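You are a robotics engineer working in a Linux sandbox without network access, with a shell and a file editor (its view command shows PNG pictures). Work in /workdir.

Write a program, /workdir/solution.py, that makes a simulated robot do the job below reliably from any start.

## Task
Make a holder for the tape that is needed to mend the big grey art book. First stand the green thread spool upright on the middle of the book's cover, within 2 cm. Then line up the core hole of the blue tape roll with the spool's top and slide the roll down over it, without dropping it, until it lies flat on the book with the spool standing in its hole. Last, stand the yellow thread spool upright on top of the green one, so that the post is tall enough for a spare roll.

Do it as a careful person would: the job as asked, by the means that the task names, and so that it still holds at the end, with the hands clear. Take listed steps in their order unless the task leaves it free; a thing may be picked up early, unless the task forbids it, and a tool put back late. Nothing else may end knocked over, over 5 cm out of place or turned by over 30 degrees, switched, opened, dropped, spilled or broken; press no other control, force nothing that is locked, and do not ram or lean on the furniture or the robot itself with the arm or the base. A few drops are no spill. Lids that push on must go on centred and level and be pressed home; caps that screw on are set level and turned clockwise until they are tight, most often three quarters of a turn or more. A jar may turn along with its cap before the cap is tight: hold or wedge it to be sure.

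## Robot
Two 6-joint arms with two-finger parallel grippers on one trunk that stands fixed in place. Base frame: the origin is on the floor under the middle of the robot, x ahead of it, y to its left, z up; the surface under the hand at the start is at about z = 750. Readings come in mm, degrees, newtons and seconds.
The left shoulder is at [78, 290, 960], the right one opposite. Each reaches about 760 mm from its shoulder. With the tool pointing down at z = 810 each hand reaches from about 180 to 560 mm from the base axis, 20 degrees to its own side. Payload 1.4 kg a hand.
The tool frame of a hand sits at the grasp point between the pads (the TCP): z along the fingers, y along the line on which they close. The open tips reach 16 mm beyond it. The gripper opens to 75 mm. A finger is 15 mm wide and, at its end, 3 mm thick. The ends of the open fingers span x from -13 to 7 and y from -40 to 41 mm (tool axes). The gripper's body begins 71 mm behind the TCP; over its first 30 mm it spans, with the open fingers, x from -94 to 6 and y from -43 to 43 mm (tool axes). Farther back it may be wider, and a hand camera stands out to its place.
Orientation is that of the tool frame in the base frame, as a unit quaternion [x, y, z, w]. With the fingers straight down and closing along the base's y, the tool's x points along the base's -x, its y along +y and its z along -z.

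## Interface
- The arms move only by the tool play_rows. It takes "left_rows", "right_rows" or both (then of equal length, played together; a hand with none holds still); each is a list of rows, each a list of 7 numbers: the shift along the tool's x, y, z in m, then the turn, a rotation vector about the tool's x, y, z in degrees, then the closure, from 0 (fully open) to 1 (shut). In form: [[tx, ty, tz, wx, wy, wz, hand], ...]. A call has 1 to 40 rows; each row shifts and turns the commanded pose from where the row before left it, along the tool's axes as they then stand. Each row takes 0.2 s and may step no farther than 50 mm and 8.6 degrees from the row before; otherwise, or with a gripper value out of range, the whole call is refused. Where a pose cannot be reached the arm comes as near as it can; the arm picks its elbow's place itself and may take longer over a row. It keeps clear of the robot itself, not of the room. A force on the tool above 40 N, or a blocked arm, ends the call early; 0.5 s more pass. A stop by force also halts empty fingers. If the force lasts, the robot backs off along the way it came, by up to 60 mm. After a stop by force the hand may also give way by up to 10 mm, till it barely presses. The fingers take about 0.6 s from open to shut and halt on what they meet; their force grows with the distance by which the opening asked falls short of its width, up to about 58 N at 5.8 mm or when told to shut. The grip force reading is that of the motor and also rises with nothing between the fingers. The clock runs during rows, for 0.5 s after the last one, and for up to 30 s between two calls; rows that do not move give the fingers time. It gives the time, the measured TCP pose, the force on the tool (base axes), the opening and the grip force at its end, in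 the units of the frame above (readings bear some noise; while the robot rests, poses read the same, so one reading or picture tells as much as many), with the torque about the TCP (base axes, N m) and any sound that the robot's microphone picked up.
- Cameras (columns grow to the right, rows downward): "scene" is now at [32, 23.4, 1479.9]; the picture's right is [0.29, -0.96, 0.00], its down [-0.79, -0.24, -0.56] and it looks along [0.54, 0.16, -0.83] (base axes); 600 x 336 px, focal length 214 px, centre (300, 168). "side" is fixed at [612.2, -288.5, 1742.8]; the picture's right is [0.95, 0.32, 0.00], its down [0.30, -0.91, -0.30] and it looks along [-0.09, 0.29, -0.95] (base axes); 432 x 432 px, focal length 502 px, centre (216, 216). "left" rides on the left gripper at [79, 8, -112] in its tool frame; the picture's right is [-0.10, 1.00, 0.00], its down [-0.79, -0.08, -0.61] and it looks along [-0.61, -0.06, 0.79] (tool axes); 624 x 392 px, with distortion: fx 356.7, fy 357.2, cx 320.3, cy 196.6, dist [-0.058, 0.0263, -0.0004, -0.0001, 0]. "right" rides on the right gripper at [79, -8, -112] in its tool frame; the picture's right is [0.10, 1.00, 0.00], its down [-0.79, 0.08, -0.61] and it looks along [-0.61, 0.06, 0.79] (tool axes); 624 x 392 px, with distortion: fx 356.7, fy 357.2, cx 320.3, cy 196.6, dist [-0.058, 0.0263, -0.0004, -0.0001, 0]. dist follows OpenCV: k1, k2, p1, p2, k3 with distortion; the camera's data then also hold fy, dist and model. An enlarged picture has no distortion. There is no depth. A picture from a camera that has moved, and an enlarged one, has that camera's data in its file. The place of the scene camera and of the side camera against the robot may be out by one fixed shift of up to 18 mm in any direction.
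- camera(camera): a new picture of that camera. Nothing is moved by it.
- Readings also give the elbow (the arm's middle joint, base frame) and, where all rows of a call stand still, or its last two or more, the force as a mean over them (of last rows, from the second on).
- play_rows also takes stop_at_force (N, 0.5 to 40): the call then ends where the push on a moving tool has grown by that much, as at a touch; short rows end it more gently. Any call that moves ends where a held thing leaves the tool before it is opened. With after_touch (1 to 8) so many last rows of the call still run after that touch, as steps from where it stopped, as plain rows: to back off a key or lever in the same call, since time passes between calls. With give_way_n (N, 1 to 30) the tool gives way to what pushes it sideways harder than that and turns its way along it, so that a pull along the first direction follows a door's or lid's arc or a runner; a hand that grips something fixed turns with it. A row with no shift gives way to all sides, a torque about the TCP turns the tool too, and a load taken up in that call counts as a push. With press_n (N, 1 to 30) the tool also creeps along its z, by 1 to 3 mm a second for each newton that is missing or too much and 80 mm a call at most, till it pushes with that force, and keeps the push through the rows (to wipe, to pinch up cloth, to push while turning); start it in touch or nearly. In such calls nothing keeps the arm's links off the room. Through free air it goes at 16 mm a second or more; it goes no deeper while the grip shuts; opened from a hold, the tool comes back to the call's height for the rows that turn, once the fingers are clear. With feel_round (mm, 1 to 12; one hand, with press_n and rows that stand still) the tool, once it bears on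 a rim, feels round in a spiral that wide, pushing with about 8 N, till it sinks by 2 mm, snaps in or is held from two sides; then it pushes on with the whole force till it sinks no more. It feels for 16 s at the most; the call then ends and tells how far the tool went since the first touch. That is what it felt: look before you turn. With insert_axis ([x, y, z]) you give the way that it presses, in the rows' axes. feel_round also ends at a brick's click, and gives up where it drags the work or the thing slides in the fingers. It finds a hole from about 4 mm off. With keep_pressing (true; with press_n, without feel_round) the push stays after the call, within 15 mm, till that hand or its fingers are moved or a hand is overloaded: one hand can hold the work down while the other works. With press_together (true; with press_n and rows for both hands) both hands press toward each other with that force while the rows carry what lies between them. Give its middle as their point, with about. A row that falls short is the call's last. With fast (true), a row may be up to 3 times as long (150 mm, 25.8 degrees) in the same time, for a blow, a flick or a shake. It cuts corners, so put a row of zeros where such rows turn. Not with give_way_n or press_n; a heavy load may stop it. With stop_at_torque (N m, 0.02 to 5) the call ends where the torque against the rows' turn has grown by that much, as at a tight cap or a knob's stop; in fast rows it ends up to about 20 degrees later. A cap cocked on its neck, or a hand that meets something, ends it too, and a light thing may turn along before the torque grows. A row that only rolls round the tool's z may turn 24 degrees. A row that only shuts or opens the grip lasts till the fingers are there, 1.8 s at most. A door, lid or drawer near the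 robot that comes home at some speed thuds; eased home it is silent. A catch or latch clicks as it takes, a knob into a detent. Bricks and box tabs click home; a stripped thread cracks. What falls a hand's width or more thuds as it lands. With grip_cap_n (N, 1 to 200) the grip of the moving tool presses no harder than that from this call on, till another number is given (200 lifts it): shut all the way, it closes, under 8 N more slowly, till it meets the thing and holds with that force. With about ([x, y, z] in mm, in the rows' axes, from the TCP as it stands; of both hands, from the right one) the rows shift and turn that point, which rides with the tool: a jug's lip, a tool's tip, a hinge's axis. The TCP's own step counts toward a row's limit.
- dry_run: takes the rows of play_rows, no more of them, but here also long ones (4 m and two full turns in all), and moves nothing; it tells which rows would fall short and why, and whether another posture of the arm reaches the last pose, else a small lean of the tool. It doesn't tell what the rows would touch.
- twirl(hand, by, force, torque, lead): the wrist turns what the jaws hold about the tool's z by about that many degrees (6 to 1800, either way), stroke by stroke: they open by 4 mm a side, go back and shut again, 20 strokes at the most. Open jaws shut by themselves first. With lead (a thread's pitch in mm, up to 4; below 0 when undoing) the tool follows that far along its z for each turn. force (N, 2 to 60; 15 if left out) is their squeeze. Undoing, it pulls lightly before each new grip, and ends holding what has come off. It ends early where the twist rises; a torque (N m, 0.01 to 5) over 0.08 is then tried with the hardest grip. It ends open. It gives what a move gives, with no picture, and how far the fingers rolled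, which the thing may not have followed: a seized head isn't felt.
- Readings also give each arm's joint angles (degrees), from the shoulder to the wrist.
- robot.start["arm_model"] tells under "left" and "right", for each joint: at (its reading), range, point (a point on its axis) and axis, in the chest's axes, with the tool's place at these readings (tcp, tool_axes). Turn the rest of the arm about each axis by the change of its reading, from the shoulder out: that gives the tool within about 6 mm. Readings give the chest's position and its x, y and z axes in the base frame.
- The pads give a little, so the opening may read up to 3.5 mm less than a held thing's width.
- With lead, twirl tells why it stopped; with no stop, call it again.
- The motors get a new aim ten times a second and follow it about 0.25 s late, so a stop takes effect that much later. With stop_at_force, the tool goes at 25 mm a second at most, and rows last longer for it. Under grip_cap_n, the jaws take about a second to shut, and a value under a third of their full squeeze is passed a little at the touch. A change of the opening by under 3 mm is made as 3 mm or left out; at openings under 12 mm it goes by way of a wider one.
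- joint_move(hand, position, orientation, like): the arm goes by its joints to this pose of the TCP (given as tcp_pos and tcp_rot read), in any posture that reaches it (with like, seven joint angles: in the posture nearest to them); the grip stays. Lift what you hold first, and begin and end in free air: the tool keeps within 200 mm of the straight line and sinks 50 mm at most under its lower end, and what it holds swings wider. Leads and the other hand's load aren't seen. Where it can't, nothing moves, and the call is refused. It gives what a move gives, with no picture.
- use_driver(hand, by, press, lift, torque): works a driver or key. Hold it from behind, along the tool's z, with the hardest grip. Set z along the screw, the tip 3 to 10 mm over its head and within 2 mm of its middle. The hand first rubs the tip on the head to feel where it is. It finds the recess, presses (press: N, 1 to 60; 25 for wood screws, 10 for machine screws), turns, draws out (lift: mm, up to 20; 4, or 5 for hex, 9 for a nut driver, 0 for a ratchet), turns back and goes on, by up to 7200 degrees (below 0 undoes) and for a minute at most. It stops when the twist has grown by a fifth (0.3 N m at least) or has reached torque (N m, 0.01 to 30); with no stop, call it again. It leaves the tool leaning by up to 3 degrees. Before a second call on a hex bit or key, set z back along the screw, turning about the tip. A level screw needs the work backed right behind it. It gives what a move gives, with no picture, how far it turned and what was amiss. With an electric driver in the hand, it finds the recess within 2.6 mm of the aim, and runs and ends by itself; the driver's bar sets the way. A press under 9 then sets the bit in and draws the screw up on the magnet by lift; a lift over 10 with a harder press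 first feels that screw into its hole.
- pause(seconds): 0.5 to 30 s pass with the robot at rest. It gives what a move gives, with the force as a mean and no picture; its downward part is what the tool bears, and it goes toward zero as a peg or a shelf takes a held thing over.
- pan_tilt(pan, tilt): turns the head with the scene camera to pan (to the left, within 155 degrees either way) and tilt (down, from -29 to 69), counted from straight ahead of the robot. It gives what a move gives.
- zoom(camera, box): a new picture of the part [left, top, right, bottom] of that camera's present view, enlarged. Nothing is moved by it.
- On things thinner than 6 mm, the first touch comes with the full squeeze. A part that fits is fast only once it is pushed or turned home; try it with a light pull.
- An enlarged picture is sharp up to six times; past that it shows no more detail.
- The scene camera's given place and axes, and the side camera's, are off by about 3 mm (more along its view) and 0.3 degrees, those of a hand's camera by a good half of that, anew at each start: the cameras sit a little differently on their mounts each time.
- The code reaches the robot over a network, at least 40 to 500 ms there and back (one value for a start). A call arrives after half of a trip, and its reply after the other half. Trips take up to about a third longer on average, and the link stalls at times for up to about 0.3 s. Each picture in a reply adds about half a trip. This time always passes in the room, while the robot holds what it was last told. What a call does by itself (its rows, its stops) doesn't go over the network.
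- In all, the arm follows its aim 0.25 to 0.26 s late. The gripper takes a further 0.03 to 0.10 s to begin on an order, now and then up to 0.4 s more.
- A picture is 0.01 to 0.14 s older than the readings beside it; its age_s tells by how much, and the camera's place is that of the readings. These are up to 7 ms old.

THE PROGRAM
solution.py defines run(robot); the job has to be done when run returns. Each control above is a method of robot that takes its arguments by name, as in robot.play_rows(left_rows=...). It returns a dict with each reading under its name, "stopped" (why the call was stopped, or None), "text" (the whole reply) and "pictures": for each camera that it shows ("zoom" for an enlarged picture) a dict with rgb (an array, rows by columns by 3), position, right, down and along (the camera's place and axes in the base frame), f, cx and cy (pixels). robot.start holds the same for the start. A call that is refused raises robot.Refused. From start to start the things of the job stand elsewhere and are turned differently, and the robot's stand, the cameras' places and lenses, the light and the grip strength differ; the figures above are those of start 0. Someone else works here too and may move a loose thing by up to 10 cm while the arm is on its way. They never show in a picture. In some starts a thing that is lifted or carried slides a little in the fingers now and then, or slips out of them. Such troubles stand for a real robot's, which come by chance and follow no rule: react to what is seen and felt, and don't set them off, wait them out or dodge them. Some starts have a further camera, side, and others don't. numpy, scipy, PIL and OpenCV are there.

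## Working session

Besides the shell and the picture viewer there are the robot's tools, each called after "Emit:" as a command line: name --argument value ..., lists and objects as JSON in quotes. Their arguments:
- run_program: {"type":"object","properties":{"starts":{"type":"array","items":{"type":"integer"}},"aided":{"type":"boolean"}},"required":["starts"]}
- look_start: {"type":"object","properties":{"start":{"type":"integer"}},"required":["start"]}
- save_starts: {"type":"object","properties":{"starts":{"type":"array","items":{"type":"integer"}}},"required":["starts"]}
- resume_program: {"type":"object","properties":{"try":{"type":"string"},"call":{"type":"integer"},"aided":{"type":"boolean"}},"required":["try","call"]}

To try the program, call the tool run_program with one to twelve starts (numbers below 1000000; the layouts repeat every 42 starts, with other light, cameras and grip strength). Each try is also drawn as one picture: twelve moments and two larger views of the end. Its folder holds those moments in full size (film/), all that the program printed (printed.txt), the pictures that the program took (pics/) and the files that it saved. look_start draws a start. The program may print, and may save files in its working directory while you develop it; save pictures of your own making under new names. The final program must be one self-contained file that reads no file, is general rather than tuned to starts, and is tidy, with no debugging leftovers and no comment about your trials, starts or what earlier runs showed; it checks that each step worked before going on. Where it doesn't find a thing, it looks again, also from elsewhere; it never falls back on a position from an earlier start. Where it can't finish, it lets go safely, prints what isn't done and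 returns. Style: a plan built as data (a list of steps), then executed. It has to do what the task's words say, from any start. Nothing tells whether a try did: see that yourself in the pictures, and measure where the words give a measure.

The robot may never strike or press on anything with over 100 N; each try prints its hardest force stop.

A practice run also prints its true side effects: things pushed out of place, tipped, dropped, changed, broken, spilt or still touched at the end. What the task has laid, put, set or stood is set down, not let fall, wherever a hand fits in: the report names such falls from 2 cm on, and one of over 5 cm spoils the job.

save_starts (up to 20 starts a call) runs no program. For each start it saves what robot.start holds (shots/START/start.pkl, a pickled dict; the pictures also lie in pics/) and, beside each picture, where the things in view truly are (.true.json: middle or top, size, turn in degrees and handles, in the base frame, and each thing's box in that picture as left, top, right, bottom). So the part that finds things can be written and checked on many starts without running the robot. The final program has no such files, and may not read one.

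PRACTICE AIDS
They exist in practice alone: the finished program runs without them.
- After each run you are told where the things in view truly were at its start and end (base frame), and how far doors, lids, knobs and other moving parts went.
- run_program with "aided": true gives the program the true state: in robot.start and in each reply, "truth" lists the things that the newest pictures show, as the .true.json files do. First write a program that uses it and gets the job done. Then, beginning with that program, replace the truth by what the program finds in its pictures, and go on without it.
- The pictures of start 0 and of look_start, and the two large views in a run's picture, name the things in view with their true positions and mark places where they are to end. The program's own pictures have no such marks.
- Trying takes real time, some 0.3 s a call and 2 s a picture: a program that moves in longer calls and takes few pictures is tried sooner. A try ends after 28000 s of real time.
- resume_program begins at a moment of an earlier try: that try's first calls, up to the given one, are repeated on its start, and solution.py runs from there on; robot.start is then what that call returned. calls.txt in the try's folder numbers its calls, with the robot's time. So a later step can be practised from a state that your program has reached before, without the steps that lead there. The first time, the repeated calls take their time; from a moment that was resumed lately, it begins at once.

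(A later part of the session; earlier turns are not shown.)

View /workdir/runs/046_start126025/film.png

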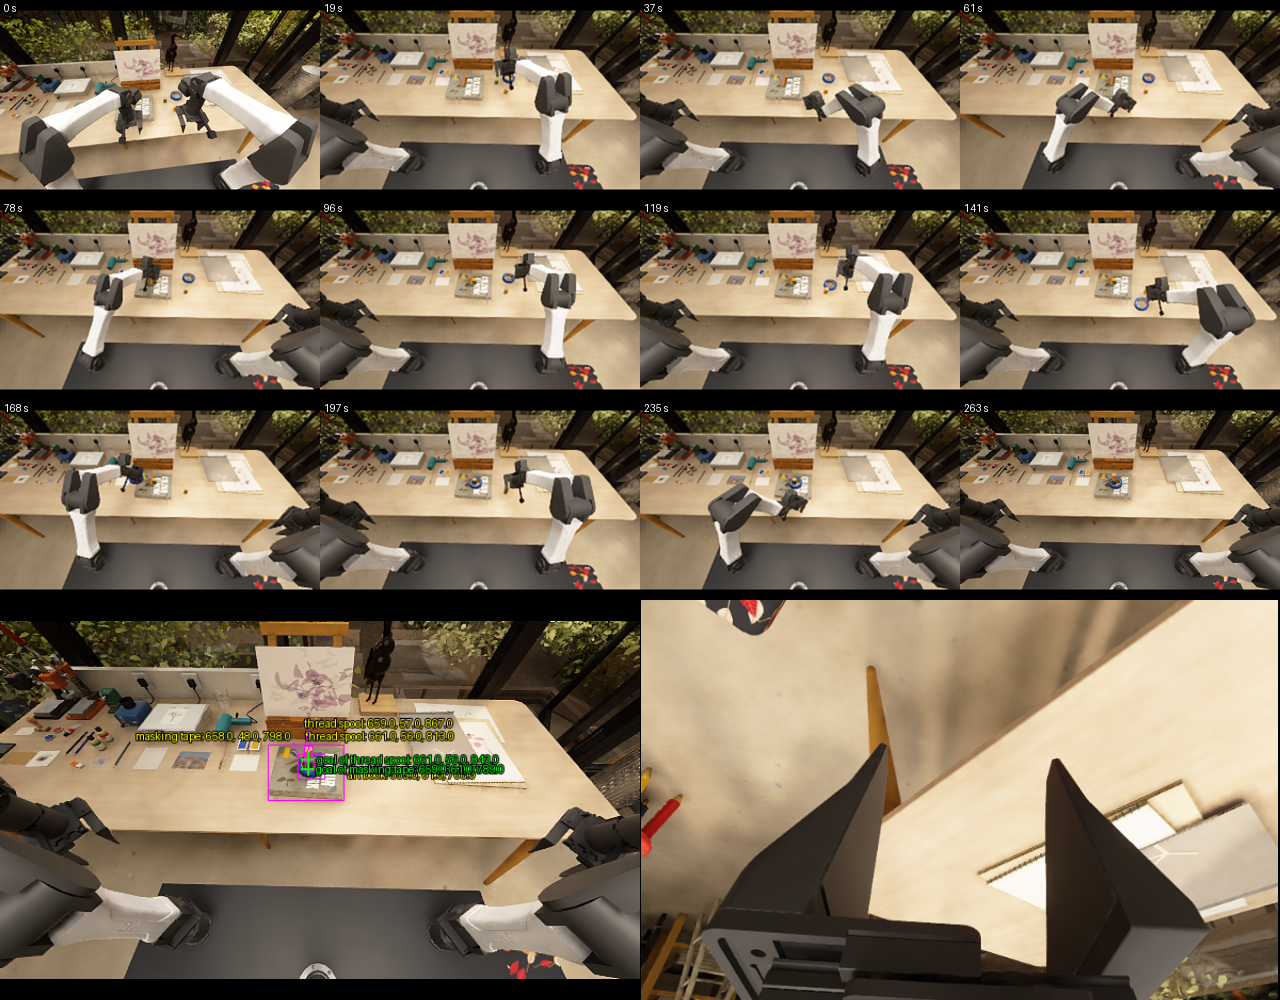

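Emit:
run_program --starts '[168000,168004,168005,168009,168010,168015,168018,168022,168028,168032,168037,168040]'

```text
start 168000: the program ran to its end; ended at 146 s after 132 calls; force stops 0; side effects: none; picture: runs/047_start168000/film.png
truly, at the start (base frame, mm): thread spool middle [465.0, 22.0, 777.0], turned -91.0 degrees; art book middle [647.0, 142.0, 768.0], turned 89.0 degrees; masking tape middle [664.0, -215.0, 762.0], turned -40.0 degrees; thread spool middle [488.0, -85.0, 777.0], turned 61.0 degrees; blank watercolour board middle [665.0, 405.0, 751.0], turned -90.0 degrees
truly, at the end (base frame, mm): thread spool middle [645.0, 133.0, 813.0], turned -111.0 degrees; art book middle [647.0, 142.0, 768.0], turned 89.0 degrees; masking tape middle [648.0, 141.0, 798.0], turned -7.0 degrees; thread spool middle [644.0, 134.0, 867.0], turned 92.0 degrees
truly, parts that move: table easel drawer slides from 0 (shut) to 150 (open) mm: 0 at the start, 0 to 0 on the way, 0 at the end; paint dryer power switch turns from 0 (shut) to 50 (open) degrees: -0 at the start, -0 to -0 on the way, -0 at the end
The tape holder stands.

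start 168004: the program ran to its end; ended at 227 s after 169 calls; force stops 0; side effects: none; picture: runs/047_start168004/film.png
truly, at the start (base frame, mm): thread spool middle [525.0, -31.0, 777.0], turned -56.0 degrees; art book middle [592.0, 178.0, 768.0], turned 5.0 degrees; masking tape middle [724.0, -145.0, 762.0], turned 71.0 degrees; thread spool middle [462.0, -120.0, 777.0], turned -73.0 degrees
truly, at the end (base frame, mm): thread spool middle [598.0, 172.0, 813.0], turned -7.0 degrees; art book middle [592.0, 178.0, 768.0], turned 5.0 degrees; masking tape middle [596.0, 162.0, 798.0], turned 121.0 degrees; thread spool middle [595.0, 169.0, 867.0], turned -29.0 degrees
truly, parts that move: table easel drawer slides from 0 (shut) to 150 (open) mm: 0 at the start, 0 to 0 on the way, 0 at the end
something has been moved
The tape holder stands.

start 168005: the program ran to its end; ended at 229 s after 172 calls; force stops 0; side effects: none; picture: runs/047_start168005/film.png
truly, at the start (base frame, mm): thread spool middle [570.0, -104.0, 777.0], turned 9.0 degrees; art book middle [637.0, 168.0, 768.0], turned 175.0 degrees; masking tape middle [716.0, -125.0, 762.0], turned -116.0 degrees; thread spool middle [572.0, -190.0, 777.0], turned 147.0 degrees
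truly, at the end (base frame, mm): thread spool middle [632.0, 160.0, 813.0], turned 47.0 degrees; art book middle [637.0, 168.0, 768.0], turned 175.0 degrees; masking tape middle [638.0, 168.0, 798.0], turned -56.0 degrees; thread spool middle [629.0, 161.0, 867.0], turned -152.0 degrees
truly, parts that move: table easel drawer slides from 0 (shut) to 150 (open) mm: 0 at the start, 0 to 0 on the way, 0 at the end; paint dryer power switch turns from 0 (shut) to 50 (open) degrees: -0 at the start, -0 to -0 on the way, -0 at the end
the hand camera does not find the green spool where it was
The tape holder stands.

start 168009: the program ran to its end; ended at 158 s after 121 calls; force stops 0; side effects: none; picture: runs/047_start168009/film.png
truly, at the start (base frame, mm): thread spool middle [477.0, -143.0, 777.0], turned -81.0 degrees; art book middle [655.0, -25.0, 768.0], turned -176.0 degrees; masking tape middle [786.0, -311.0, 762.0], turned -46.0 degrees; thread spool middle [451.0, -398.0, 777.0], turned -121.0 degrees
truly, at the end (base frame, mm): thread spool middle [661.0, -27.0, 813.0], turned -82.0 degrees; art book middle [655.0, -25.0, 768.0], turned -176.0 degrees; masking tape middle [657.0, -21.0, 798.0], turned 11.0 degrees; thread spool middle [661.0, -27.0, 867.0], turned -58.0 degrees
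truly, parts that move: table easel drawer slides from 0 (shut) to 150 (open) mm: 0 at the start, 0 to 0 on the way, 0 at the end; paint dryer power switch turns from 0 (shut) to 50 (open) degrees: -0 at the start, -0 to -0 on the way, -0 at the end
The tape holder stands.

start 168010: the program ran to its end; ended at 139 s after 105 calls; force stops 0; side effects: none; picture: runs/047_start168010/film.png
truly, at the start (base frame, mm): thread spool middle [522.0, 49.0, 777.0], turned -17.0 degrees; art book middle [372.0, 255.0, 768.0], turned -4.0 degrees; masking tape middle [641.0, -46.0, 762.0], turned -115.0 degrees; thread spool middle [376.0, -202.0, 777.0], turned -133.0 degrees; blank watercolour board middle [565.0, 455.0, 751.0], turned -90.0 degrees; watercolour pan middle [670.0, 425.0, 758.0], turned 180.0 degrees
truly, at the end (base frame, mm): thread spool middle [373.0, 247.0, 813.0], turned 41.0 degrees; art book middle [372.0, 255.0, 768.0], turned -4.0 degrees; masking tape middle [380.0, 241.0, 798.0], turned -89.0 degrees; thread spool middle [375.0, 245.0, 867.0], turned -40.0 degrees; blank watercolour board middle [565.0, 455.0, 751.0], turned -90.0 degrees
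truly, parts that move: table easel drawer slides from 0 (shut) to 150 (open) mm: 0 at the start, 0 to 0 on the way, 0 at the end
The tape holder stands.

start 168015: the program ran to its end; ended at 218 s after 172 calls; force stops 0; side effects: none; picture: runs/047_start168015/film.png
truly, at the start (base frame, mm): thread spool middle [597.0, -68.0, 777.0], turned -68.0 degrees; art book middle [597.0, 158.0, 768.0], turned -9.0 degrees; masking tape middle [712.0, -106.0, 762.0], turned -110.0 degrees; thread spool middle [581.0, -275.0, 777.0], turned -112.0 degrees
truly, at the end (base frame, mm): thread spool middle [595.0, 154.0, 813.0], turned -70.0 degrees; art book middle [597.0, 158.0, 768.0], turned -9.0 degrees; masking tape middle [598.0, 144.0, 798.0], turned -87.0 degrees; thread spool middle [594.0, 154.0, 867.0], turned -47.0 degrees
truly, parts that move: table easel drawer slides from 0 (shut) to 150 (open) mm: 0 at the start, 0 to 0 on the way, 0 at the end
the tape roll has been moved
The tape holder stands.

start 168018: the program ran to its end; ended at 143 s after 104 calls; force stops 0; side effects: none; picture: runs/047_start168018/film.png
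truly, at the start (base frame, mm): thread spool middle [380.0, -136.0, 777.0], turned 74.0 degrees; art book middle [573.0, -16.0, 768.0], turned 50.0 degrees; masking tape middle [472.0, -363.0, 762.0], turned -50.0 degrees; thread spool middle [306.0, -146.0, 777.0], turned -170.0 degrees
truly, at the end (base frame, mm): thread spool middle [577.0, -14.0, 813.0], turned 52.0 degrees; art book middle [573.0, -16.0, 768.0], turned 50.0 degrees; masking tape middle [580.0, -22.0, 798.0], turned -25.0 degrees; thread spool middle [576.0, -13.0, 867.0], turned -138.0 degrees; drawing folder middle [279.0, -718.0, 766.0], turned 137.0 degrees; sketchbook middle [124.0, -746.0, 761.0], turned 137.0 degrees; sketchbook middle [141.0, -750.0, 755.0], turned 132.0 degrees
truly, parts that move: table easel drawer slides from 0 (shut) to 150 (open) mm: 0 at the start, 0 to 0 on the way, 0 at the end; paint dryer power switch turns from 0 (shut) to 50 (open) degrees: -0 at the start, -0 to -0 on the way, -0 at the end
The tape holder stands.

start 168022: the program ran to its end; ended at 191 s after 151 calls; force stops 0; side effects: none; picture: runs/047_start168022/film.png
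truly, at the start (base frame, mm): thread spool middle [463.0, 104.0, 777.0], turned 30.0 degrees; art book middle [524.0, 309.0, 768.0], turned -90.0 degrees; masking tape middle [754.0, 33.0, 762.0], turned -173.0 degrees; thread spool middle [474.0, -122.0, 777.0], turned -154.0 degrees
truly, at the end (base frame, mm): thread spool middle [528.0, 309.0, 813.0], turned 50.0 degrees; art book middle [524.0, 309.0, 768.0], turned -90.0 degrees; masking tape middle [530.0, 317.0, 798.0], turned -143.0 degrees; thread spool middle [528.0, 306.0, 867.0], turned -110.0 degrees
truly, parts that move: table easel drawer slides from 0 (shut) to 150 (open) mm: 0 at the start, 0 to 0 on the way, 0 at the end
The tape holder stands.

start 168028: the program ran to its end; ended at 260 s after 188 calls; force stops 0; side effects: none; picture: runs/047_start168028/film.png
truly, at the start (base frame, mm): thread spool middle [517.0, -153.0, 777.0], turned 117.0 degrees; art book middle [639.0, 86.0, 768.0], turned 97.0 degrees; masking tape middle [730.0, -203.0, 762.0], turned -158.0 degrees; thread spool middle [595.0, -320.0, 777.0], turned -126.0 degrees
truly, at the end (base frame, mm): thread spool middle [641.0, 85.0, 813.0], turned 139.0 degrees; art book middle [639.0, 86.0, 768.0], turned 97.0 degrees; masking tape middle [648.0, 93.0, 798.0], turned -121.0 degrees; thread spool middle [640.0, 84.0, 867.0], turned -44.0 degrees
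truly, parts that move: table easel drawer slides from 0 (shut) to 150 (open) mm: 0 at the start, 0 to 0 on the way, 0 at the end; paint dryer power switch turns from 0 (shut) to 50 (open) degrees: -0 at the start, -0 to -0 on the way, -0 at the end
The tape holder stands.

start 168032: the program ran to its end; ended at 202 s after 154 calls; force stops 0; side effects: none; picture: runs/047_start168032/film.png
truly, at the start (base frame, mm): thread spool middle [517.0, -128.0, 777.0], turned 14.0 degrees; art book middle [622.0, 64.0, 768.0], turned 92.0 degrees; masking tape middle [756.0, -259.0, 762.0], turned 135.0 degrees; thread spool middle [466.0, -191.0, 777.0], turned 162.0 degrees
truly, at the end (base frame, mm): thread spool middle [623.0, 64.0, 813.0], turned 45.0 degrees; art book middle [622.0, 64.0, 768.0], turned 92.0 degrees; masking tape middle [626.0, 55.0, 798.0], turned 132.0 degrees; thread spool middle [620.0, 64.0, 867.0], turned -170.0 degrees
truly, parts that move: table easel drawer slides from 0 (shut) to 150 (open) mm: 0 at the start, 0 to 0 on the way, 0 at the end
The tape holder stands.

start 168037: the program ran to its end; ended at 129 s after 104 calls; force stops 0; side effects: none; picture: runs/047_start168037/film.png
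truly, at the start (base frame, mm): thread spool middle [331.0, -35.0, 777.0], turned 104.0 degrees; art book middle [607.0, -80.0, 768.0], turned 132.0 degrees; masking tape middle [469.0, -285.0, 762.0], turned -45.0 degrees; thread spool middle [316.0, -139.0, 777.0], turned -22.0 degrees
truly, at the end (base frame, mm): thread spool middle [607.0, -73.0, 813.0], turned 67.0 degrees; art book middle [607.0, -80.0, 768.0], turned 132.0 degrees; masking tape middle [611.0, -80.0, 798.0], turned -25.0 degrees; thread spool middle [605.0, -73.0, 867.0], turned -73.0 degrees; drawing folder middle [279.0, -718.0, 766.0], turned 137.0 degrees; sketchbook middle [124.0, -746.0, 761.0], turned 137.0 degrees; sketchbook middle [141.0, -750.0, 755.0], turned 132.0 degrees
truly, parts that move: table easel drawer slides from 0 (shut) to 150 (open) mm: 0 at the start, 0 to 0 on the way, 0 at the end; paint dryer power switch turns from 0 (shut) to 50 (open) degrees: -0 at the start, -0 to -0 on the way, -0 at the end
The tape holder stands.

start 168040: the program ran to its end; ended at 163 s after 116 calls; force stops 0; side effects: none; picture: runs/047_start168040/film.png
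truly, at the start (base frame, mm): thread spool middle [460.0, 128.0, 777.0], turned -177.0 degrees; art book middle [642.0, 296.0, 768.0], turned 89.0 degrees; masking tape middle [649.0, -7.0, 762.0], turned 18.0 degrees; thread spool middle [482.0, -97.0, 777.0], turned 17.0 degrees
truly, at the end (base frame, mm): thread spool middle [642.0, 295.0, 813.0], turned 163.0 degrees; art book middle [642.0, 296.0, 768.0], turned 89.0 degrees; masking tape middle [644.0, 304.0, 798.0], turned 26.0 degrees; thread spool middle [635.0, 295.0, 867.0], turned 59.0 degrees
truly, parts that move: table easel drawer slides from 0 (shut) to 150 (open) mm: 0 at the start, 0 to 0 on the way, 0 at the end; paint dryer power switch turns from 0 (shut) to 50 (open) degrees: -0 at the start, -0 to -0 on the way, -0 at the end
the hand camera does not find the tape roll where it was
The tape holder stands.
```

```bash
cd /workdir; cmp solution.py dev/final_v3.py && echo "clean build in place"; tail -16 solution.py
```

```text
clean build in place

def run(robot):
    table, arms = Table(robot), [Arm(robot, side) for side in SHOULDER]
    moves_left, looks_left = MOST_MOVES, MOST_IDLE_LOOKS
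    while True:
        look_around(table, arms)
        steps = open_steps(table)
        if not (steps and moves_left and looks_left):
            break
        move = plan(table, arms, steps)
        if np.isfinite(move.cost):
            carry_out(table, steps[0], move)
            moves_left -= 1
        else:
            looks_left -= 1
    print("Not done: " + "; ".join(step.text for step in steps) if steps else "The tape holder stands.")
```

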